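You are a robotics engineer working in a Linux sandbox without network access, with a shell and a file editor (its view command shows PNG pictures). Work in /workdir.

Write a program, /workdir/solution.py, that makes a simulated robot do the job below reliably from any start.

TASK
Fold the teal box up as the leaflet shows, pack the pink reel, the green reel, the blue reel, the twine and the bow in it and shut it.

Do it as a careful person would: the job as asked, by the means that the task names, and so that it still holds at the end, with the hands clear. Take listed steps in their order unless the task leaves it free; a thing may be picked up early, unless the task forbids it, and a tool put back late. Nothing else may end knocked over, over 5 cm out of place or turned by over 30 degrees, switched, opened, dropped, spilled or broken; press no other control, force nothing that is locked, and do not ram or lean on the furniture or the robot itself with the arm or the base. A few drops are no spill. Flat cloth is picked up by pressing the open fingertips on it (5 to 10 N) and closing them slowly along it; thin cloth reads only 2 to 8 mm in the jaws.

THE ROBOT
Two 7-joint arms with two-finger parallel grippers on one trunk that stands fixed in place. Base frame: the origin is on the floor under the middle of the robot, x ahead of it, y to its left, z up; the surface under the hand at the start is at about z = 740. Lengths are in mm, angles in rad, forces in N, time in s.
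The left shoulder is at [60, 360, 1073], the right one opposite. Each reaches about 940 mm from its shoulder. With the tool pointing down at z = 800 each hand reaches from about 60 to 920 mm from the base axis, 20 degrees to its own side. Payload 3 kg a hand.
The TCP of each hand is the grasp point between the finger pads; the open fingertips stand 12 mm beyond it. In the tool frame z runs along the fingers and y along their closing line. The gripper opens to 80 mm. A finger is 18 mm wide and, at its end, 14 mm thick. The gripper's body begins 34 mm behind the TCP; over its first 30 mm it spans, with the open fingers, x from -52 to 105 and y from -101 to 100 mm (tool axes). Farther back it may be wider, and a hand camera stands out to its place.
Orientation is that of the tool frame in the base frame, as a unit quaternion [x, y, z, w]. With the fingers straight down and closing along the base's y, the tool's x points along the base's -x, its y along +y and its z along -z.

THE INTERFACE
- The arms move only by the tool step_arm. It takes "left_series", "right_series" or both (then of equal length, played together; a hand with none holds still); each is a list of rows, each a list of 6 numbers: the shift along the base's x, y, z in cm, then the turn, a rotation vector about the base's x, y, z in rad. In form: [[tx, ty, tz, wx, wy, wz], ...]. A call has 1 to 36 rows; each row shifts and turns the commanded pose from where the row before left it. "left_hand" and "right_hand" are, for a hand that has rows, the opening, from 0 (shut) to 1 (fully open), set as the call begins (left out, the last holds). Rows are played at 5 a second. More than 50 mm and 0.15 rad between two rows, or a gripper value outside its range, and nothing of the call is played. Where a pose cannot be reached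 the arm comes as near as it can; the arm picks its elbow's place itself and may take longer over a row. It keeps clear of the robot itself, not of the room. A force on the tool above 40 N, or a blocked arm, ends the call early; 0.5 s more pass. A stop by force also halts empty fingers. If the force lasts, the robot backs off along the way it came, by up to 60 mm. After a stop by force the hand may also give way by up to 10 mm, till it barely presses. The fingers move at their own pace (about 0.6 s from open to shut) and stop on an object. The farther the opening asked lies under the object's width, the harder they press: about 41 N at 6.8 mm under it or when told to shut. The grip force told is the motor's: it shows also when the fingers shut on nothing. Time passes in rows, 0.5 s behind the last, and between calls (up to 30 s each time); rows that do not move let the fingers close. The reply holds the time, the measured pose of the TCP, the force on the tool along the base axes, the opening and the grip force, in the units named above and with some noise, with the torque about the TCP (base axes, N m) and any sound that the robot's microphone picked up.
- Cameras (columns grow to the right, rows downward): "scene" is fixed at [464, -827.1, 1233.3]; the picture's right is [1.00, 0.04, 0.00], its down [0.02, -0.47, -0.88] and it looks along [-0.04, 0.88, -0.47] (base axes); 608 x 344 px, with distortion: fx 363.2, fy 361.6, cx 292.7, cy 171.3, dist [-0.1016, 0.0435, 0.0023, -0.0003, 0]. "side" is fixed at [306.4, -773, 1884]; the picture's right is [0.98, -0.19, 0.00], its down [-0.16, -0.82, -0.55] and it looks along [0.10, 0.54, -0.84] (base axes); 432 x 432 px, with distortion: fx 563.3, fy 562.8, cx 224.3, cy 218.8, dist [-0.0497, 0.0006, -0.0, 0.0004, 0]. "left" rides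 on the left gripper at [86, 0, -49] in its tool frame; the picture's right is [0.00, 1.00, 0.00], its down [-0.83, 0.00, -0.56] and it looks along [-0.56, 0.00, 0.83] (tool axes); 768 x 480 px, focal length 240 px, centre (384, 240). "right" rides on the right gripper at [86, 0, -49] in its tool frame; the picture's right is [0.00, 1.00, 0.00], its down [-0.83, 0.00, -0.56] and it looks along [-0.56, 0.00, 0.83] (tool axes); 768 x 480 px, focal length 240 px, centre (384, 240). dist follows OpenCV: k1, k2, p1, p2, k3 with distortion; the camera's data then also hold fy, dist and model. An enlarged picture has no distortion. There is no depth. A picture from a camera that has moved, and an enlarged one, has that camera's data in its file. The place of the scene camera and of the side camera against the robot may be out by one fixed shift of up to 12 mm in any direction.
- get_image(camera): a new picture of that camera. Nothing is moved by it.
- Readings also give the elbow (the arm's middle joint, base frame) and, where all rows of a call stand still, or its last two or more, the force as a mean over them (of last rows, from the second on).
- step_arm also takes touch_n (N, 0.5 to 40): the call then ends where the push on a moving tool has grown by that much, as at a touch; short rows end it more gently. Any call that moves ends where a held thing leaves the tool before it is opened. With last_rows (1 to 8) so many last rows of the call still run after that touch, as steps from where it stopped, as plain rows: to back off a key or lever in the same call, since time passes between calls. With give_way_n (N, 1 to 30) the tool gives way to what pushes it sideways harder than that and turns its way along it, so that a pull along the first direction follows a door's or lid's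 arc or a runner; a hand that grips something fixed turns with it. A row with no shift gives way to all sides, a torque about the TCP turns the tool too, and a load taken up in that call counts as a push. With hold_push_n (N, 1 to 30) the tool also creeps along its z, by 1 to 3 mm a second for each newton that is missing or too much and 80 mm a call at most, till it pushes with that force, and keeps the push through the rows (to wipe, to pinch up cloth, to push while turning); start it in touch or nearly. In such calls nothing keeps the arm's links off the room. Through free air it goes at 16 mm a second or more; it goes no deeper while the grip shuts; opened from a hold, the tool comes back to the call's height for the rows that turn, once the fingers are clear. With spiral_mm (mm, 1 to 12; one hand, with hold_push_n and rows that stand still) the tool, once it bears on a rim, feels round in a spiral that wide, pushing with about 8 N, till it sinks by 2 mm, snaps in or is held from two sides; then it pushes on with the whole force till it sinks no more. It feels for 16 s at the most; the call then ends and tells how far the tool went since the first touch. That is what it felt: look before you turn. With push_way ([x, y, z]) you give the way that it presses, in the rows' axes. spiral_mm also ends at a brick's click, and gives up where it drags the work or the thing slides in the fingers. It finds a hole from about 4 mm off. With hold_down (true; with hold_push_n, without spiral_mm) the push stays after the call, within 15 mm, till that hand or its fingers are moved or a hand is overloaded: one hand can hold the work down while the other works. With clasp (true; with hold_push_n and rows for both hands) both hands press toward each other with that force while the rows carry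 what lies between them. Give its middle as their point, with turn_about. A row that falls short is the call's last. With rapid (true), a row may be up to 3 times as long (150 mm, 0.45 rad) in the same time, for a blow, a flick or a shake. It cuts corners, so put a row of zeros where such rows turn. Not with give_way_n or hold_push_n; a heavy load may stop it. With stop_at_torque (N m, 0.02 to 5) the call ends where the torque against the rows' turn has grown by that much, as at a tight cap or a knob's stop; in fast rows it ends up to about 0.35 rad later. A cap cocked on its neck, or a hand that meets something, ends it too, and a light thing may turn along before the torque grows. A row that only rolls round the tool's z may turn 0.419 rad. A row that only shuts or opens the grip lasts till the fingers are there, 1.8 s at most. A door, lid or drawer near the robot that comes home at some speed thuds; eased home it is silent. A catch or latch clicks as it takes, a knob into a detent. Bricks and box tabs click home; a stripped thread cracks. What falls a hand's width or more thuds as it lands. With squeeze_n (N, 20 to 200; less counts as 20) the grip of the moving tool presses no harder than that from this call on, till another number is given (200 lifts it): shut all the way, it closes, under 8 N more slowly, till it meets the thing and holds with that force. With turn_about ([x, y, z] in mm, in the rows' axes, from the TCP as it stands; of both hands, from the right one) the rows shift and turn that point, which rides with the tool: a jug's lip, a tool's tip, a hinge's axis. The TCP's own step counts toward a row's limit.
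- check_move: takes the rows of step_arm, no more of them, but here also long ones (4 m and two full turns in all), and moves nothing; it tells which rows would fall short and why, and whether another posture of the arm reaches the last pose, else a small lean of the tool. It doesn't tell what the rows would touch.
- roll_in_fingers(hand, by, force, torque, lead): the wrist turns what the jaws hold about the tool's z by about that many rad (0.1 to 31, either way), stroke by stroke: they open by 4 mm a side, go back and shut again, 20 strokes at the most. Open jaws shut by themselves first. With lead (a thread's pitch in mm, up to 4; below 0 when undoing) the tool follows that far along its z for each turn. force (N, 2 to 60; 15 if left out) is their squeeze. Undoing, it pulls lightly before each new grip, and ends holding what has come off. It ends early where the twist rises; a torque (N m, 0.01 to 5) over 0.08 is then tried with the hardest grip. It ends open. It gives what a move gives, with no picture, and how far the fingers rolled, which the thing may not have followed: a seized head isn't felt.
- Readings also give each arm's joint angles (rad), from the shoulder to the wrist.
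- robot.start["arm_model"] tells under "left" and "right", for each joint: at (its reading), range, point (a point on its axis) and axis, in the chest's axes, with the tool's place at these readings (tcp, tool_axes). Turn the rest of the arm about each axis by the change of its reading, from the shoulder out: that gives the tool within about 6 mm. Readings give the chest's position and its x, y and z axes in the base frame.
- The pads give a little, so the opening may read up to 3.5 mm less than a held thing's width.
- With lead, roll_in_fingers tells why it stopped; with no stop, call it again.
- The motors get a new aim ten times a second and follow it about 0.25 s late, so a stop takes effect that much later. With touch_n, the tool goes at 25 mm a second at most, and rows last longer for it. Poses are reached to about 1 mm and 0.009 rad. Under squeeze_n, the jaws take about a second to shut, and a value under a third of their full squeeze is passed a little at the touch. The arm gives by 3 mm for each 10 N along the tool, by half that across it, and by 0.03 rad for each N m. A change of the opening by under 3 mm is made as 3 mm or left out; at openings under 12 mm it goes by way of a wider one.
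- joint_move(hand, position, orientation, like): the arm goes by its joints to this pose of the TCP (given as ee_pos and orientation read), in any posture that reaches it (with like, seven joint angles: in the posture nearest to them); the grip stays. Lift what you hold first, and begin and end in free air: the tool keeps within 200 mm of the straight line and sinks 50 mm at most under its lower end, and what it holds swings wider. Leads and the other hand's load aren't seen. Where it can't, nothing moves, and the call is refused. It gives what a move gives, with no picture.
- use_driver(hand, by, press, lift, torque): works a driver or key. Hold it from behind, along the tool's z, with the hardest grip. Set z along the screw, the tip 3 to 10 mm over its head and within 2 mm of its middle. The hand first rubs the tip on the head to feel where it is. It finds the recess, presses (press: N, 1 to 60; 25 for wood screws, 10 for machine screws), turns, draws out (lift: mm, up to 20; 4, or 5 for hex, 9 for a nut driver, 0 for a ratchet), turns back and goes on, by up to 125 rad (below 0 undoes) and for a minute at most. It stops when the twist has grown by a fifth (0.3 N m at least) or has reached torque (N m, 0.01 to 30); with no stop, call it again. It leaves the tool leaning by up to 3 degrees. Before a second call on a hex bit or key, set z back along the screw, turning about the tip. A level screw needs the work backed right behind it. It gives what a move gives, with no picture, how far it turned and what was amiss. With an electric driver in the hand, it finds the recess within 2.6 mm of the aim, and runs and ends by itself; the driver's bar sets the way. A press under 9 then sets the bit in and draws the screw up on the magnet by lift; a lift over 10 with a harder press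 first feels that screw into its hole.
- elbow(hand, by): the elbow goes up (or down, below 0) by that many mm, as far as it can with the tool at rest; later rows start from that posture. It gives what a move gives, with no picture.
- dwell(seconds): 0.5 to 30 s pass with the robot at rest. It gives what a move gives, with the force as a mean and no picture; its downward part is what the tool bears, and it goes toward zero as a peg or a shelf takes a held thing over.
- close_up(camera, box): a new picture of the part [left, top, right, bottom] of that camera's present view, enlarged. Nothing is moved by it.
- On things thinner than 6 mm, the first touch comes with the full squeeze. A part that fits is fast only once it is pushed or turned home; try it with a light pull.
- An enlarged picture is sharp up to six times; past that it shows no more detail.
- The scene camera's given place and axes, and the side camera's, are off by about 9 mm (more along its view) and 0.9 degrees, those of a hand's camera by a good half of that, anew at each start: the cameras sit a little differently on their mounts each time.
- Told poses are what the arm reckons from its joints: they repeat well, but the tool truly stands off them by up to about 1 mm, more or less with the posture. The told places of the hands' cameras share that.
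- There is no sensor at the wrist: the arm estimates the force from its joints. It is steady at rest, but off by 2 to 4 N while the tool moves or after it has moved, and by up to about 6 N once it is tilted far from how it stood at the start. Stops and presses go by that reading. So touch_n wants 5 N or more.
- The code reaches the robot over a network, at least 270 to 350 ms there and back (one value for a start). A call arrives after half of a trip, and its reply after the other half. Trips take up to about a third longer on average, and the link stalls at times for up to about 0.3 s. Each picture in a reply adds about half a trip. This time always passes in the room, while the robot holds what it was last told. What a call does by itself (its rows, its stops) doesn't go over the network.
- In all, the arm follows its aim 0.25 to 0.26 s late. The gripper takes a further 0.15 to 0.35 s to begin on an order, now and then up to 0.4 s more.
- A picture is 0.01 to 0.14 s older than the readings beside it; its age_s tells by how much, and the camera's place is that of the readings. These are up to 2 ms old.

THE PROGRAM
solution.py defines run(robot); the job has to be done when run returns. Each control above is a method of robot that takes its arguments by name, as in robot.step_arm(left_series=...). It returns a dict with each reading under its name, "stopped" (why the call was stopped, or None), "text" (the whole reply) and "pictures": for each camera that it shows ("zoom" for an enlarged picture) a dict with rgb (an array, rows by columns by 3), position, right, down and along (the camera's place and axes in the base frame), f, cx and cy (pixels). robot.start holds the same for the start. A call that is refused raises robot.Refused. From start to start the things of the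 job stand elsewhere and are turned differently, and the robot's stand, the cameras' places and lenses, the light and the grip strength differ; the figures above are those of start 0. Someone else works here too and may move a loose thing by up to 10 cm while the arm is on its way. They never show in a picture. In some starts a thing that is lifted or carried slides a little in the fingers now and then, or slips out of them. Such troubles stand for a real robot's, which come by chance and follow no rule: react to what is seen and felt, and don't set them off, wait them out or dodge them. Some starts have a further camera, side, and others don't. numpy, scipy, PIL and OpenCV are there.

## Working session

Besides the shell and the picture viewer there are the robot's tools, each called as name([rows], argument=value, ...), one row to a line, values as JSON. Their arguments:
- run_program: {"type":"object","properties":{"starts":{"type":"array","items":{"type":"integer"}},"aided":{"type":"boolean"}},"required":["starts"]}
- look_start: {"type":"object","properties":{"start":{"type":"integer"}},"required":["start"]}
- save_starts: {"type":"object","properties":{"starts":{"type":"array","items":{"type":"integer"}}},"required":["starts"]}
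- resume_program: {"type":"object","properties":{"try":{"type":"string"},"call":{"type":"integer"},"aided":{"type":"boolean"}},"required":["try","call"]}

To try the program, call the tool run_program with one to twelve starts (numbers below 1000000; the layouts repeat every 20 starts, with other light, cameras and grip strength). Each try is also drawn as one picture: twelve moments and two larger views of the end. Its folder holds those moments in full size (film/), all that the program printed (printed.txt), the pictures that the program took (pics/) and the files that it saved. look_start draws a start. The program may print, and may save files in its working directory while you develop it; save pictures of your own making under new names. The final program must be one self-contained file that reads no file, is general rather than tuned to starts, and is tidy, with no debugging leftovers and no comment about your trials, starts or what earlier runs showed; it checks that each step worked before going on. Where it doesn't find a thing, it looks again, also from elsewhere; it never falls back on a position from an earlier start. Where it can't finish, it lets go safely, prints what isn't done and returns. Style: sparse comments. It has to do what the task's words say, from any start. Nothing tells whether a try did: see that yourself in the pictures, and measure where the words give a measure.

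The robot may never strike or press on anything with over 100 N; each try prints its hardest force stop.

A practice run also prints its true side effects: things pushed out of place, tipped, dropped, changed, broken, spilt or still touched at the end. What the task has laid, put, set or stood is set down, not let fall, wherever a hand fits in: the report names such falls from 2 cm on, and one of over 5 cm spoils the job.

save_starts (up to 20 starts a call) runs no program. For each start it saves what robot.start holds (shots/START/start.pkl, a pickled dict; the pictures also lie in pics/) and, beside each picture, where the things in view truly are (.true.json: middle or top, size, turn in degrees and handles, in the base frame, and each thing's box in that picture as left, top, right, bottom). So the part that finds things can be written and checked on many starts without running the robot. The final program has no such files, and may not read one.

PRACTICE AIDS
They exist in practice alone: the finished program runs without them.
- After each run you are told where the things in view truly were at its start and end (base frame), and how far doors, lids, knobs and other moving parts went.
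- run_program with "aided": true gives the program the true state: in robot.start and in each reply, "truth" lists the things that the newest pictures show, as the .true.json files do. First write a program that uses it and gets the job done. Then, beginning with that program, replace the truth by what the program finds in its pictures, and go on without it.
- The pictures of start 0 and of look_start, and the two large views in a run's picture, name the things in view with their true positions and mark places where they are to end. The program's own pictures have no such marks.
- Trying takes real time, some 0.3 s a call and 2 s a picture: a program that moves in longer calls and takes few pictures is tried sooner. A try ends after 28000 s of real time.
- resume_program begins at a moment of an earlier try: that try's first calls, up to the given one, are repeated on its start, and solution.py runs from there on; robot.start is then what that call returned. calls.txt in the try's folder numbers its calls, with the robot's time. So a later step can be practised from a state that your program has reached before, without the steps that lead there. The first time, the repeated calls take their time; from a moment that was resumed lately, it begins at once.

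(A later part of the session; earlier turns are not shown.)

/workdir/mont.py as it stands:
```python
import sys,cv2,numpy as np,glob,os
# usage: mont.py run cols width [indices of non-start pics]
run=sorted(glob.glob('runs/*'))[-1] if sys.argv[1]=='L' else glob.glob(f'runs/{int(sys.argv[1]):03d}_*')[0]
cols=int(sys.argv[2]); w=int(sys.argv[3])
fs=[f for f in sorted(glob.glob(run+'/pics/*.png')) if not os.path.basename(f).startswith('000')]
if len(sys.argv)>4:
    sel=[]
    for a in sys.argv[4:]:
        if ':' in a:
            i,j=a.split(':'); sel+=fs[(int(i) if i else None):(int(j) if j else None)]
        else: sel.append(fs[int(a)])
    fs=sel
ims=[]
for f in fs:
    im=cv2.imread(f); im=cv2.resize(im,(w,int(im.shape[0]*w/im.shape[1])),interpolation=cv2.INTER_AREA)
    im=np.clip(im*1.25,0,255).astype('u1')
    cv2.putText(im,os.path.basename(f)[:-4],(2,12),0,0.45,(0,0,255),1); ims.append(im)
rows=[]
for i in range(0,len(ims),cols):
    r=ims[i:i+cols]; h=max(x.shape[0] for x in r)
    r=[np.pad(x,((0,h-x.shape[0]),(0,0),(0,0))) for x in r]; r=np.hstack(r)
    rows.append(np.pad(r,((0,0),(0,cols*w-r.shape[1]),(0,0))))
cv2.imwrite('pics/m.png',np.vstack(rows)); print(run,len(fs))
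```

```bash
cd /workdir && ls && wc -l *.py
```

```text
clr.py
core.py
dev.py
e.py
e1.py
e2.py
e3.py
geo.py
kin.py
lib.py
lst.py
mk.sh
mont.py
ov.py
pics
r1.py
rect.py
runs
shots
solution.py
start0
steps.py
top.py
   19 clr.py
  208 core.py
   56 dev.py
    7 e.py
   19 e1.py
   19 e2.py
   28 e3.py
   16 geo.py
   92 kin.py
  100 lib.py
   10 lst.py
   23 mont.py
   18 ov.py
   19 r1.py
   12 rect.py
  625 solution.py
  262 steps.py
   24 top.py
 1557 total
```

```bash
cd /workdir && cat core.py kin.py
```

```text
import numpy as np
import cv2
from scipy.spatial.transform import Rotation as Rot

L, R = 'left', 'right'
TABLE = 740.0
UP = np.array([0.0, 0.0, 1.0])


def vec(*v):
    return np.array(v, float)


def unit(v):
    v = np.asarray(v, float)
    return v / np.linalg.norm(v)


def turn(axis, deg):
    return Rot.from_rotvec(unit(axis) * np.radians(deg)).as_matrix()


def sind(a):
    return np.sin(np.radians(a))


def cosd(a):
    return np.cos(np.radians(a))


def down(azimuth, lean=0.0, toward=0.0):
    """Fingers down, the camera on the side `azimuth`, the wrist leaning toward the side `toward`."""
    x = vec(cosd(azimuth), sind(azimuth), 0)
    upright = np.c_[x, np.cross(-UP, x), -UP]
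    return turn((-sind(toward), cosd(toward), 0), lean) @ upright


class Trouble(Exception):
    pass


class Rig:
    """Both arms, commanded in a work frame that lies on the table."""

    def __init__(self, robot):
        self.robot = robot
        self.last = robot.start
        self.origin, self.axes = vec(0, 0, TABLE), np.eye(3)
        self.aim = {h: self.measured(h) for h in (L, R)}
        self.arms = {h: Arm(robot.start, h) for h in (L, R)}

    def set_frame(self, x, y, yaw):
        self.origin, self.axes = vec(x, y, TABLE), turn(UP, yaw)

    def measured(self, hand):
        return (np.array(self.last[hand + '_ee_pos'], float),
                Rot.from_quat(self.last[hand + '_orientation']).as_matrix())

    def pos(self, hand):
        return self.axes.T @ (self.measured(hand)[0] - self.origin)

    def aim_pos(self, hand):
        return self.axes.T @ (self.aim[hand][0] - self.origin)

    def aim_rot(self, hand):
        return self.axes.T @ self.aim[hand][1]

    def force(self, hand):
        return self.axes.T @ np.array(self.last[hand + '_force'], float)

    def width(self, hand):
        return self.last[hand + '_grip_width']

    def joints(self, hand):
        return np.array(self.last[hand + '_joint angles'], float)

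    def outward(self, hand):
        """The level direction from the arm's shoulder to its hand."""
        shoulder = vec(60, 360 if hand == L else -360, 0)
        return self.axes.T @ unit((self.measured(hand)[0] - shoulder) * (1, 1, 0))

    def rows(self, hand, way):
        """Poses, one a row, through way points (position, rotation or None, mm a row)."""
        p0, r0 = self.aim[hand]
        poses = []
        for point in way:
            p, r, step = (*point, 40.0)[:3]
            p1 = self.origin + self.axes @ np.asarray(p, float)
            r1 = r0 if r is None else self.axes @ r
            rv = Rot.from_matrix(r1 @ r0.T).as_rotvec()
            n = int(max(1, np.ceil(np.linalg.norm(p1 - p0) / step), np.ceil(np.linalg.norm(rv) / 0.13)))
            poses += [(p0 + (p1 - p0) * k / n, Rot.from_rotvec(rv * k / n).as_matrix() @ r0)
                      for k in range(1, n + 1)]
            p0, r0 = p1, r1
        return poses

    def clearance(self, plan):
        """The least gap between the two arms along the poses {hand: poses}."""
        paths = {h: [self.joints(h)] + self.arms[h].follow(self.joints(h), plan.get(h, [])) for h in (L, R)}
        bodies = {h: [self.arms[h].spheres(q) for q in paths[h]] for h in (L, R)}
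        count = max(map(len, bodies.values()))
        gaps = [gap_between(*[b[min(i, len(b) - 1)] for b in bodies.values()]) for i in range(count)]
        return gaps[0], min(gaps)

    def move(self, ways, grip=None, rest=0, **options):
        """Plays the ways {hand: way points}; gives why the move was stopped, or None."""
        plan = {h: self.rows(h, way) for h, way in ways.items()}
        n = max(len(p) for p in plan.values()) + rest
        plan = {h: p + p[-1:] * (n - len(p)) for h, p in plan.items()}
        now, least = self.clearance(plan)
        self.least = min(getattr(self, 'least', 999), least)
        if least < min(now - 2, 0):
            raise Trouble('the arms would run into each other')
        for i in range(0, n, 36):
            args = dict(options)
            for h, poses in plan.items():
                series = []
                for p, r in poses[i:i + 36]:
                    p0, r0 = self.aim[h]
                    series.append(np.r_[(p - p0) / 10, Rot.from_matrix(r @ r0.T).as_rotvec()].tolist())
                    self.aim[h] = (p, r)
                args[h + '_series'] = series
                if grip and h in grip:
                    args[h + '_hand'] = float(np.clip(grip[h] / 80, 0, 1))
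            self.last = self.robot.step_arm(**args)
            why = self.last['stopped'] or ('out of reach' if 'out of reach' in self.last['text'] else None)
            self.log(plan, why)
            if why:
                for h in plan:
                    self.aim[h] = self.measured(h)
                if 'passed its limit' in why:
                    raise Trouble('a hand met more force than it should')
                return why
        return None

    def log(self, hands, why):
        pass

    def go(self, hand, *way, grip=None, **options):
        return self.move({hand: way}, None if grip is None else {hand: grip}, **options)

    def sync(self, hand):
        self.aim[hand] = self.measured(hand)

    def travel(self, ways, grip=None):
        """A move through free air that has to arrive."""
        for _ in range(2):
            why = self.move(ways, grip, rest=1)
            late = [h for h in ways if np.linalg.norm(self.measured(h)[0] - self.aim[h][0]) > 2.5]
            if not why and not late:
                return
            if why and 'force' in why:
                break
            for h in late:
                self.sync(h)
            ways = {h: way[-1:] for h, way in ways.items()}
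        raise Trouble('an arm did not get where it was sent')

    def swing_elbow(self, hand, swivel=35.0):
        """Swings the elbow outward, which keeps the forearm off the other arm."""
        arm = self.arms[hand]
        for _ in range(4):
            q = self.joints(hand)
            now = arm.swivel(q)
            like = arm.swing(q, now + np.clip(swivel - now, -20, 20))
            if abs(swivel - now) < 7 or abs(arm.swivel(like) - now) < 4:
                return
            pos, rot = self.measured(hand)
            try:
                self.last = self.robot.joint_move(hand=hand, position=pos.tolist(), like=like.tolist(),
                                                  orientation=Rot.from_matrix(rot).as_quat().tolist())
            except self.robot.Refused:
                return
            self.sync(hand)
            self.swung(hand, now, arm.swivel(like))

    def come_down(self, hand, p, rot, grip, height=130.0):
        """Goes over the place at a safe height, pauses there and sinks to it."""
        above = vec(p[0], p[1], max(height, p[2] + 30))
        self.swing_elbow(hand)
        self.travel({hand: [(above, rot)]}, {hand: grip})
        self.swing_elbow(hand)
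        self.travel({hand: [(above, rot), (p + 30 * UP, rot, 25), (p + 6 * UP, rot, 12), (p, rot, 3)]})

    def rise(self, *hands, to=130.0, grip=None):
        """Takes the hands straight up, out of any contact."""
        ways = {}
        for h in hands:
            p = self.aim_pos(h)
            ways[h] = [(p + 24 * UP, None, 8), (vec(p[0], p[1], max(to, p[2] + 40)), None)]
        self.move(ways, grip, rest=2)
        for h in hands:
            self.sync(h)

    def touch(self, hand, way, reach, step=0.7, force=6.0):
        """Feels along `way`; gives the TCP's place at the touch, or None."""
        why = self.go(hand, (self.aim_pos(hand) + unit(way) * reach, None, step), touch_n=force)
        return self.pos(hand) if why and 'force' in why else None

    def press(self, hand, bias=(0, 0), reach=14.0, force=24.0):
        """Comes down on the work and keeps pressing it to the table."""
        p = self.touch(hand, -UP, reach, step=1.0)
        if p is None:
            raise Trouble('nothing was felt under the holding hand')
        shift = vec(*bias, 0) - 0.1 * force * self.outward(hand)
        self.go(hand, (p + shift, None, np.linalg.norm(shift) / 9.5), rest=2,
                hold_push_n=force, hold_down=True, push_way=[0, 0, -1])
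        return p


FOREARM = [(330, 0, 58), (270, 0, 58), (215, 0, 56), (170, 40, 45), (120, 70, 38), (60, 82, 42), (0, 80, 50)]
HAND = ([(0, 0, -245, 46), (0, 0, -165, 46), (0, 0, -125, 46), (0, 65, -125, 32), (0, -65, -125, 32), (86, 0, -49, 22),
         (55, 0, -80, 15), (-34, 0, -82, 22), (0, 0, -5, 20)]
        + [(0, y, z, 30) for y in (-72, -36, 0, 36, 72) for z in (-62, -92)])


class Arm:
    """An arm's kinematics and its outline as spheres, in the base frame."""

    def __init__(self, start, hand):
        model, chest = start['arm_model'][hand], np.array(start['chest position'])
        self.zero, self.limits = np.array(model['at']), np.array(model['range'])
        self.points, self.axes = np.array(model['point']) + chest, np.array([unit(a) for a in model['axis']])
        self.tcp, self.tool = np.array(model['tcp']) + chest, np.array(model['tool_axes']).T
        self.inward = 1 if hand == R else -1

    def chain(self, q):
        """The joints' points and axes and the tool's place and axes."""
        rot, shift, points, axes = np.eye(3), np.zeros(3), [], []
        steps = Rot.from_rotvec(self.axes * (q - self.zero)[:, None]).as_matrix()
        for point, axis, step in zip(self.points, self.axes, steps):
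            points.append(rot @ point + shift)
            axes.append(rot @ axis)
            rot = rot @ step
            shift = points[-1] - rot @ point
        return np.array(points), np.array(axes), rot @ self.tcp + shift, rot @ self.tool

    def jacobian(self, q):
        points, axes, tcp, tool = self.chain(q)
        return np.c_[np.cross(axes, tcp - points), 300 * axes].T, tcp, tool

    def solve(self, pos, rot, q):
        """The joint angles nearest to q for this pose, or None."""
        for _ in range(40):
            jac, tcp, tool = self.jacobian(q)
            miss = np.r_[pos - tcp, 300 * Rot.from_matrix(rot @ tool.T).as_rotvec()]
            if np.linalg.norm(miss) < 0.5:
                return q
            step = jac.T @ np.linalg.solve(jac @ jac.T + 100 * np.eye(6), miss)
            q = np.clip(q + step / max(1, np.abs(step).max() / 0.4), *self.limits.T)
        return None

    def follow(self, q, poses):
        """The joint angles along the poses, as far as they can be reached."""
        path = []
        for pos, rot in poses:
            q = self.solve(pos, rot, q)
            if q is None:
                break
            path.append(q)
        return path

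    def swivel(self, q):
        """How many degrees the elbow is swung outward about the line from shoulder to wrist."""
        points = self.chain(q)[0]
        line, elbow = unit(points[5] - points[1]), points[3] - points[1]
        left = unit(np.cross(UP, line))
        return np.degrees(np.arctan2(-self.inward * elbow @ left, elbow @ np.cross(line, left)))

    def swing(self, q, swivel):
        """The posture with the same tool pose whose swivel comes nearest to the one given."""
        _, pos, rot = self.jacobian(q)
        for _ in range(60):
            now = self.swivel(q)
            if abs(swivel - now) < 1:
                break
            idle = np.linalg.svd(self.jacobian(q)[0])[2][-1]
            rate = (self.swivel(q + 0.01 * idle) - now) / 0.01
            ahead = self.solve(pos, rot, q + idle * np.clip((swivel - now) / rate, -0.1, 0.1))
            if ahead is None or self.room(ahead) < min(0.08, self.room(q)):
                break
            q = ahead
        return q

    def room(self, q):
        return min((q - self.limits[:, 0]).min(), (self.limits[:, 1] - q).min())

    def spheres(self, q):
        points, axes, tcp, tool = self.chain(q)
        elbow, wrist, side = points[3], points[5], axes[5] * self.inward
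        fore = axes[4] * np.sign(axes[4] @ (elbow - wrist))
        head = tcp - 207 * tool[:, 2]
        body = [(elbow, 75)] + [(wrist + t * fore + s * side, r) for t, s, r in FOREARM]
        body += [(wrist + (head - wrist) * k + 5 * side, 50) for k in (0, 0.5, 1)]
        body += [(tcp + tool @ vec(*p), r) for *p, r in HAND]
        return np.array([p for p, _ in body]), np.array([r for _, r in body], float)


def gap_between(a, b):
    return (np.linalg.norm(a[0][:, None] - b[0], axis=2) - a[1][:, None] - b[1]).min()
```

```bash
cd /workdir && cat steps.py dev.py e.py mk.sh
```

```text
CARD = 3.0
TIP = 12.0
FINGER = 13.0
FINGER_HALF = 8.5


def tcp_for(rot, point, way, gap=0.0):
    """The TCP that puts the foot of the finger's back that faces `way` at `point`."""
    side = np.sign(rot[:, 1] @ way)
    low = FINGER_HALF * abs(rot[2, 0])
    return point - rot @ vec(0, side * (gap / 2 + FINGER), TIP) + low * UP


def grip_edge(rig, hand, rot, edge, out, gap=0):
    """Sets the back of the shut fingers against a flat panel's edge, just over the table."""
    start = tcp_for(rot, edge + 7 * out, -out, gap)
    rig.come_down(hand, start + 4 * UP, rot, gap)
    floor = rig.touch(hand, -UP, 13, step=0.4)
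    if floor is None:
        raise Trouble('the table was not felt')
    start[2] = floor[2] + 1.5
    rig.go(hand, (start + 1.5 * UP, rot, 1.5), (start - out, rot, 0.6))
    hit = rig.touch(hand, -out, 14, step=0.5, force=5)
    if hit is None:
        return None
    return vec(hit[0], hit[1], floor[2] + 0.3 - 0.7 * out @ rig.outward(hand))


def fold_up(rig, hand, rot, hinge, out, width, over, times=2):
    """Lifts a flat panel by its edge, then bends it on to `over` degrees with the fingertip."""
    foot = grip_edge(rig, hand, rot, hinge + width * out, out)
    if foot is None:
        return False
    pivot = foot - width * out

    def by_edge(a):
        return pivot + (width - 4 - 0.1 * a) * cosd(a) * out + width * sind(a) * UP

    def by_face(a):
        if a <= 90:
            reach, height = width * cosd(a) + CARD / 2 * sind(a) - 3, max(5.0, width * sind(a) - 11)
        else:
            r = min((width - 12) / sind(a), width - 7)
            reach, height = r * cosd(a) - 1.5 * sind(a), r * sind(a) + CARD / 2 + 1.5 * cosd(a)
        return pivot + reach * out + height * UP

    rig.go(hand, (foot + out, rot, 1), (by_edge(0), rot, 1.7), rest=2)
    rig.show([hand], 'pushed %s' % foot.round(1))
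    rig.go(hand, *[(by_edge(a), rot, 3) for a in range(5, 51, 5)], rest=2)
    rig.show([hand], 'lifted')
    rig.go(hand, *[(by_edge(a) + (50 - a) / 3 * out, rot, 6) for a in (40, 30, 20)], (foot + 5 * out + 5 * UP, rot, 4),
           *[(by_face(a), rot, 4) for a in range(20, 90, 10)])
    there = [(by_face(a), rot, 6) for a in range(90, over - 4, 10)] + [(by_face(over), rot, 3)] * 2
    back = [(by_face(a), rot, 8) for a in range(over - 10, 65, -10)]
    rig.go(hand, *there)
    rig.show([hand]); rig.snap('max')
    rig.go(hand, *(back + there) * (times - 1), *back, (by_face(70) + 12 * out, rot, 6))
    return True


def stand_by(rig, hand, y):
    """Takes the idle hand to its own side of the work."""
    p = rig.aim_pos(hand)
    if (p[1] - y) * (1 if hand == R else -1) < 0:
        rig.travel({hand: [(vec(0, y, max(p[2], 140)), down(90 if hand == R else -90))]})


def hold(rig, hand, rot, x, y, bias=(0, 0), top=CARD, force=24, gap=80):
    stand_by(rig, *((R, y + 230) if hand == L else (L, y - 230)))
    spot = vec(x, y, top + TIP)
    rig.come_down(hand, spot + 7 * UP, rot, gap)
    rig.press(hand, bias, force=force)
    rig.true_frame(); rig.show([hand], 'held')


def fold_side(rig, s, gap):
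    out = vec(s, 0, 0)
    rot = down(90)
    hold(rig, L, down(-90, 3, -90), -31 * s, -56, (1.5 * s, 0), gap=gap)
    fold_up(rig, R, rot, vec(86.5 * s, 56, 0), out, 47, 166, 2)
    rig.snap('rest')
    rig.rise(R)
    rig.rise(L)
    rig.snap('free')


def fold_ear(rig, hand, s, end, tilt=8.0, over=170):
    """Sweeps the ear at the corner (s, end) round with the shut fingers."""
    rot = down(90 * end, 12, 90 * end)

    def spot(a, r=40.0):
        height = 45 - 12 * min(a, 120) / 120
        hinge = vec(s * (86.5 + height * sind(tilt)), 78 * end, 0)
        along = vec(-s * sind(a), end * cosd(a), 0)
        face = vec(s * cosd(a), end * sind(a), 0)
        reach = CARD / 2 + FINGER * abs(cosd(a)) + FINGER_HALF * abs(sind(a))
        return hinge + r * along + reach * face + (30 + TIP) * UP

    start = spot(0) + vec(40 * s, 0, 0)
    rig.come_down(hand, start, rot, 0)
    back = [(spot(a), rot, 8) for a in range(over - 15, 80, -15)]
    there = [(spot(over), rot, 4)] * 2
    rig.go(hand, *[(spot(a), rot, 6) for a in range(0, over, 15)], *there)
    rig.show([hand]); rig.snap('ear max')
    rig.go(hand, *back, *back[::-1], *there, *back, (spot(70), rot, 8))
    rig.rise(hand)


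def raise_front(rig):
    out, rot, x = vec(0, -1, 0), down(180), -15
    foot = grip_edge(rig, L, rot, vec(x, -182, 0), out)
    pivot = foot - 100.5 * out

    def by_edge(a):
        return pivot + (97.5 - 0.07 * a) * cosd(a) * out + (100.5 - 0.07 * a) * sind(a) * UP

    rig.go(L, (foot + out, rot, 1), (by_edge(0), rot, 2.5), rest=2)
    rig.go(L, *[(by_edge(a), rot, 4) for a in range(5, 61, 5)], rest=2)
    rig.show([L]); rig.snap('lifted')
    rig.go(L, *[(by_edge(a) + (60 - a) / 2 * out, rot, 8) for a in (50, 40, 30, 20)], rest=2)
    rig.snap('rest')
    rig.rise(L)


def stand_side(rig, hand, s, end):
    rot = down(90 * end, 12, 90 * end)
    start = vec(130 * s, 60 * end, 37 + TIP)
    rig.come_down(hand, start, rot, 0)
    rig.go(hand, (vec(100 * s, start[1], start[2]), rot, 5), rest=2)
    rig.go(hand, (start, rot, 5))
    rig.rise(hand)


def roll_front(rig):
    rot, x = down(180), -15

    def at(y, z, gap=50):
        return vec(x, y - gap / 2 - FINGER, z + TIP), rot, 4

    def over(a):
        r = 48 - 13 * a / 70
        return -82 + r * sind(a) - 1.5 * cosd(a), 48.5 + r * cosd(a) + 5 * sind(a)

    def up(a):
        return -81.5 - 100.5 * cosd(a) - 1.5 * sind(a), 1.5 + 100.5 * sind(a) - 1.5 * cosd(a) - (12 - 7 * (a - 30) / 60)

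    rig.come_down(L, at(-185, 36)[0], rot, 50)
    for way in ([up(a) for a in range(25, 91, 5)], [over(10), over(20)], [over(30), over(40)], [over(50), over(60)],
                [over(70), (-42, 61)], [(-38, 54)], [(-35, 46)], [(-33, 38)]):
        why = rig.go(L, *[at(*p) for p in way], rest=2)
        rig.show(); rig.snap(str(np.round(way[-1])), half=130)
        if why:
            raise Trouble(why)


def pinch_front(rig):
    rot, p = down(180), vec(-15, -78, 34)
    rig.come_down(L, p, rot, 34)
    rig.go(L, (p, rot), grip=0, rest=5)
    return p, rot


def slide_tray(rig, x, y, yaw):
    p, rot = pinch_front(rig)
    rig.set_frame(x, y, yaw)
    rig.go(L, (p + 0.5 * UP, rot, 10), rest=2)
    rig.go(L, (p, rot), grip=34, rest=4)
    rig.rise(L)


def fold_back_ears(rig):
    hold(rig, L, down(-90, 10, -90), 0, -79, top=52.5)
    for s in (1, -1):
        fold_ear(rig, R, s, 1, tilt=1.5)
        rig.snap('rest')
    rig.rise(L)


def fold_flap(rig):
    hold(rig, L, down(0), 15, 135, (0, 1.5))
    fold_up(rig, R, down(180, 15, 180), vec(-52, 281, 0), vec(0, 1, 0), 38, 178, 3)
    rig.snap('rest')
    rig.rise(R)
    rig.rise(L)


def fold_wings(rig):
    hold(rig, L, down(-90, 20, -90), 0, 146, gap=70, top=5)
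    for s in (1, -1):
        fold_up(rig, R, down(90), vec(82.6 * s, 248, 0), vec(s, 0, 0), 36.4, 176, 2)
        rig.snap('rest')
        rig.rise(R)
    rig.rise(L)


def on_lid(wall, lid, s, off=CARD / 2):
    """The point `s` from the hinge and `off` outside the lid, for these angles of back wall and lid."""
    e = wall + lid
    return vec(0, 81.5 + 47.4 * cosd(wall) + s * cosd(e) + off * sind(e), 1.5 + 47.4 * sind(wall) + s * sind(e) - off * cosd(e))


def poke(wall, lid, s, off=0.0, step=6):
    """The way point at which the right hand's fingertips bear on the lid from outside."""
    rot = down(90, 35, 90)
    side = np.clip((wall + lid - 145) / 8, -1, 1)
    return on_lid(wall, lid, s, CARD / 2 + 3 + off) - rot @ vec(5.5 * side, 0, TIP - 3), rot, step


def lift_lid(rig):
    stand_by(rig, R, 280)
    p, rot = pinch_front(rig)
    rig.go(L, (p, rot), rest=8, hold_push_n=15, hold_down=True, push_way=[0, 0, -1])
    rig.true_frame()
    rot, out = down(180), vec(0, 1, 0)
    foot = grip_edge(rig, R, rot, vec(0, 282.5, 0), out, gap=80)

    def at(e, depth):
        sink = np.interp(e, (35, 70), (0, 6))
        return foot + on_lid(0.15 * e, 0.85 * e, 153.5 - depth - sink / 2, 0) - on_lid(0, 0, 153.5, 0), rot, 5

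    rig.go(R, (*at(0, -1)[:2], 1), (*at(0, 4)[:2], 1.7), rest=2)
    for a, b in ((2, 21), (24, 64)):
        rig.go(R, *[at(e, 4) for e in range(a, b, 3)], rest=1)
        rig.show([R]); rig.snap(str(b), cam='scene', half=260)
    rig.go(R, *[at(e, 0) for e in range(60, 29, -4)], (at(30, 0)[0] + 30 * out, rot, 6))
    rig.snap('rest', cam='scene', half=260)
    rig.rise(R, to=200)
    rig.go(L, (p, down(180)), grip=34, rest=4)
    rig.rise(L)


def swing(e):
    """The angles of back wall and lid when the lid is pushed round to `e` degrees."""
    wall = np.interp(e, (25, 52, 134), (0, 10, 90))
    return wall, e - wall


def raise_back(rig):
    hold(rig, L, down(-90, 30, -90), 0, -78, top=53)
    rig.come_down(R, *poke(0, 15, 175, 8)[:2], 80, height=200)
    rig.go(R, poke(0, 15, 128, 8))
    for a, b in ((15, 53), (55, 92), (95, 136)):
        rig.go(R, *[poke(*swing(e), 128) for e in range(a, b, 4)], rest=1)
        rig.show([R]); rig.snap(str(b), cam='scene', half=260)
    rig.go(R, *[poke(*swing(e), 128, step=10) for e in range(131, 49, -4)])
    rig.snap('rest', cam='scene', half=260)


def shut_lid(rig):
    rig.go(R, *[poke(*swing(e), 128) for e in range(55, 136, 4)], rest=1)
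    rig.show(); rig.snap('135', cam='scene')
    rig.go(L, (rig.aim_pos(L) + 20 * UP, None, 8), (vec(0, -200, 120), None))
    rig.snap('left off', cam='scene')
    for a, b in ((46, 69), (70, 77), (78, 85), (86, 91)):
        rig.go(R, *[poke(89, t + 1, 128, step=3) for t in range(a, b, 2)], rest=1)
        rig.show([R]); rig.snap(str(b), cam='scene')
    rig.go(R, poke(90, 90, 128, -8, step=2), rest=2)
    rig.show([R]); rig.snap('pressed', cam='scene')
    rig.go(R, *[poke(90, t, 128, step=2) for t in range(90, 79, -2)], rest=4)
    rig.show([R]); rig.snap('eased', cam='scene')


# ---- development helpers
import traceback
SHORT={'right side':'rs','left side':'ls','right front ear':'rfe','left front ear':'lfe','right back ear':'rbe','left back ear':'lbe','front wall':'fw','wall top':'wt','inner wall':'iw','back wall':'bw','lid':'lid','right lid wing':'rw','left lid wing':'lw','lid flap':'fl'}
class Dev(Rig):
    verbose=False; only=None
    def __init__(s,robot):
        super().__init__(robot); s.T={}; s.note(robot.start)
        s.cams={}
    def note(s,r):
        for t in (r.get('truth') or []): s.T[t['name']]=t
    def log(s,hands,why):
        extra=[l for l in s.last['text'].split('\n') if not l.startswith(('stops so far','time','left_','right_','chest','left joints','right joints','stopped'))]
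        odd=why and 'as much as was asked' not in why
        far=[h for h in hands if not why and np.linalg.norm((s.measured(h)[0]-s.aim[h][0])[:2])>2.5+0.45*np.linalg.norm(s.force(h))]
        if s.verbose or odd or extra or far: s.show(hands,('OFF ' if far else '')+(why or '')[:(30 if not odd else 160)]+' '.join(e[:160] for e in extra))
    def show(s,hands=(L,R),msg=''):
        o=f"t{s.last['time']:.0f}"
        for h in hands:
            o+=f" {h[0].upper()} {s.pos(h).round(1).tolist()} e{(s.pos(h)-s.aim_pos(h)).round(1).tolist()} F{s.force(h).round(1).tolist()} g{s.width(h)}"
        print(o.replace(', ',','),msg)
    def swung(s,h,a,b):
        c=s.arms[h].swivel(s.joints(h))
        if abs(c-b)>4: print('   swing',h,round(a),'asked',round(b),'got',round(c))
    def gap(s,tag):
        print('##',tag,'least gap',round(s.least)); s.least=999
    def pix(s,cam,P):
        if cam not in s.cams:
            r=s.robot.get_image(camera=cam); s.cams[cam]=r['pictures'][cam]
        c=s.cams[cam]; d=s.origin+s.axes@np.array(P,float)-np.array(c['position']); z=d@c['along']
        return vec(c['cx']+c['f']*(d@c['right'])/z,c['cy']+c['f']*(d@c['down'])/z),c['f']/z,c['rgb'].shape
    focus=(0,0,20)
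    def snap(s,tag='',cam='side',P=None,half=190,say=True):
        P=s.focus if P is None else P
        if cam in ('side','scene'):
            u,k,sh=s.pix(cam,P); w=half*k; hh=w*sh[0]/sh[1]
            r=s.robot.close_up(camera=cam,box=[int(max(0,u[0]-w)),int(max(0,u[1]-hh)),int(min(u[0]+w,sh[1])),int(min(u[1]+hh,sh[0]))])
        else: r=s.robot.get_image(camera=cam)
        s.note(r)
        if say and r.get('truth'):
            o=[]
            for t in sorted(r['truth'],key=lambda t:t['name']):
                n=t['name']
                if n=='teal box':
                    c=s.axes.T@(np.array(t['centre'])-s.origin); o.append(f"BOX({c[0]:.0f},{c[1]:.0f},{c[2]:.0f} yaw{t['yaw']:.0f} tilt{t['tilt']:.0f})")
                elif n.startswith('teal') and 'now' in t and abs(t['now'])>1 and (s.only is None or SHORT.get(n[9:]) in s.only): o.append(f"{SHORT.get(n[9:],n[9:])}={t['now']:.0f}")
            print('  ',tag,' '.join(o))
        return r
    def true_frame(s):
        if 'teal box' not in s.T: s.note(s.robot.get_image(camera='side'))
        else: s.snap(say=False,half=120,P=(0,0,20)) if s.axes[0,0]!=1 else None
        b=s.T['teal box']; s.set_frame(b['centre'][0],b['centre'][1],b['yaw'])
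def run(robot):
    try: main(Dev(robot))
    except Trouble as e: print('TROUBLE',e,traceback.format_exc().split('\n')[-8:-3:2])
def main(g):
    g.true_frame(); g.only='bw lid fl rw lw rbe lbe'.split()
    g.focus=(0,100,80)
    lift_lid(g); g.gap('lift'); g.true_frame()
    raise_back(g); g.gap('raise')
    g.focus=(0,0,50)
    shut_lid(g); g.gap('shut')
#!/bin/bash
cat core.py kin.py steps.py dev.py e.py > solution.py; python3 -c "import ast;ast.parse(open('solution.py').read())"
```

```bash
cd /workdir && cat runs/054_start2/printed.txt | cut -c1-220 && cat runs/054_start2/calls.txt | tail -70 | cut -c1-150 && python3 mont.py 54 4 360
```

```text
t717 R [-0.7,325.7,66.4] e[-0.1,2.2,0.3] F[0.3,8.8,2.5] g78.5 
   21 BOX(-0,-1,1 yaw-179 tilt0) lw=96 lid=12 fl=102
t725 R [-0.9,248.6,152.0] e[-0.2,-0.6,0.7] F[1.3,2.3,2.2] g79.6 
   64 BOX(-1,-1,1 yaw-179 tilt0) lw=96 lid=63 fl=99
   rest BOX(-1,0,2 yaw-179 tilt0) lbe=95 lid=25 fl=99
## lift least gap 51
t753 L [0.2,-78.6,65.0] e[-1.8,1.3,-0.3] F[-0.3,-0.8,23.8] g79.6 held
t768 R [0.2,220.8,111.1] e[0.2,-1.1,0.8] F[0.1,1.2,-0.6] g79.6 
   53 BOX(-0,-1,3 yaw-179 tilt1) lw=96 lid=45 fl=99 rw=95
t773 R [0.1,124.7,169.6] e[0.1,-0.4,0.6] F[-0.4,1.6,0.2] g79.6 
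   92 BOX(-0,-1,3 yaw-179 tilt1) lw=96 lid=84 fl=99 rw=95
t779 R [0.2,3.2,147.9] e[0.2,-0.6,1.1] F[-1.2,1.4,1.2] g79.6 
   136 BOX(-0,-1,2 yaw-179 tilt0) lw=96 lid=92 fl=99
   rest BOX(-0,-1,2 yaw-179 tilt0) lw=96 lid=31 fl=98 rw=95
## raise least gap 54
t801 L [0.5,-79.4,64.8] e[-1.5,0.5,-0.5] F[-0.5,-1.4,23.4] g79.6 R [0.4,3.2,148.3] e[0.4,-0.6,1.5] F[-0.9,1.4,0.1] g79.6 
   135 BOX(-0,-1,2 yaw-179 tilt0) lbe=95 rbe=93
   left off BOX(1,-2,1 yaw-179 tilt0) lbe=95 rbe=93
t810 R [-0.6,-34.6,112.6] e[-0.6,-0.6,1.1] F[0.9,1.5,0.5] g79.6 
   69 BOX(1,-2,1 yaw-179 tilt0) lbe=95 rbe=93
t813 R [-1.2,-41.1,95.8] e[-1.2,-1.0,1.0] F[0.6,1.0,0.9] g79.6 
   77 BOX(1,-2,1 yaw-179 tilt0) lbe=95 rbe=93
t816 R [-0.8,-45.1,78.2] e[-0.8,-1.2,0.9] F[0.0,0.3,1.3] g79.6 
   85 BOX(1,-2,1 yaw-179 tilt0) lbe=95 rbe=93
t819 R [-0.8,-45.4,65.0] e[-0.8,-0.4,1.1] F[0.5,-1.4,1.1] g79.6 
   91 BOX(1,-2,1 yaw-179 tilt0) lbe=95 rbe=93
t822 R [-0.6,-46.8,57.2] e[-0.6,-1.0,1.3] F[0.6,-1.0,1.1] g79.6 
   pressed BOX(1,-2,1 yaw-179 tilt0) lbe=95 rbe=93
t828 R [-0.6,-43.8,87.6] e[-0.6,-0.7,1.5] F[0.8,0.5,-0.6] g79.6 
   eased BOX(1,-2,1 yaw-179 tilt0) lbe=95 rbe=93
## shut least gap 55
253 648.0 s step_arm
254 653.3 s step_arm
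255 658.6 s step_arm
256 662.0 s step_arm
257 662.4 s close_up
258 670.6 s step_arm
259 671.9 s step_arm
260 672.2 s close_up
261 674.6 s step_arm
262 677.1 s step_arm
263 677.4 s close_up
264 679.6 s step_arm
265 683.3 s step_arm
266 686.0 s step_arm
267 688.6 s step_arm
268 691.3 s step_arm
269 691.6 s get_image
270 692.2 s close_up
271 696.0 s step_arm
272 697.5 s joint_move
273 700.3 s step_arm
274 704.4 s step_arm
275 706.7 s step_arm
276 711.0 s step_arm
277 713.3 s step_arm
278 717.2 s step_arm
279 717.5 s get_image
280 718.0 s close_up
281 725.1 s step_arm
282 725.4 s close_up
283 732.3 s step_arm
284 732.6 s close_up
285 735.2 s step_arm
286 737.5 s step_arm
287 739.8 s step_arm
288 740.1 s close_up
289 743.9 s step_arm
290 746.4 s step_arm
291 749.4 s step_arm
292 752.7 s step_arm
293 753.0 s close_up
294 756.9 s step_arm
295 760.1 s step_arm
296 762.6 s step_arm
297 767.6 s step_arm
298 768.0 s close_up
299 773.2 s step_arm
300 773.6 s close_up
301 779.2 s step_arm
302 779.6 s close_up
303 787.9 s step_arm
304 789.9 s step_arm
305 790.3 s close_up
306 798.5 s step_arm
307 800.8 s step_arm
308 801.1 s close_up
309 803.5 s step_arm
310 803.9 s close_up
311 809.7 s step_arm
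312 810.0 s close_up
313 812.9 s step_arm
314 813.2 s close_up
315 816.0 s step_arm
316 816.4 s close_up
317 818.8 s step_arm
318 819.1 s close_up
319 821.6 s step_arm
320 821.9 s close_up
321 827.5 s step_arm
322 827.9 s close_up
runs/054_start2 21
```

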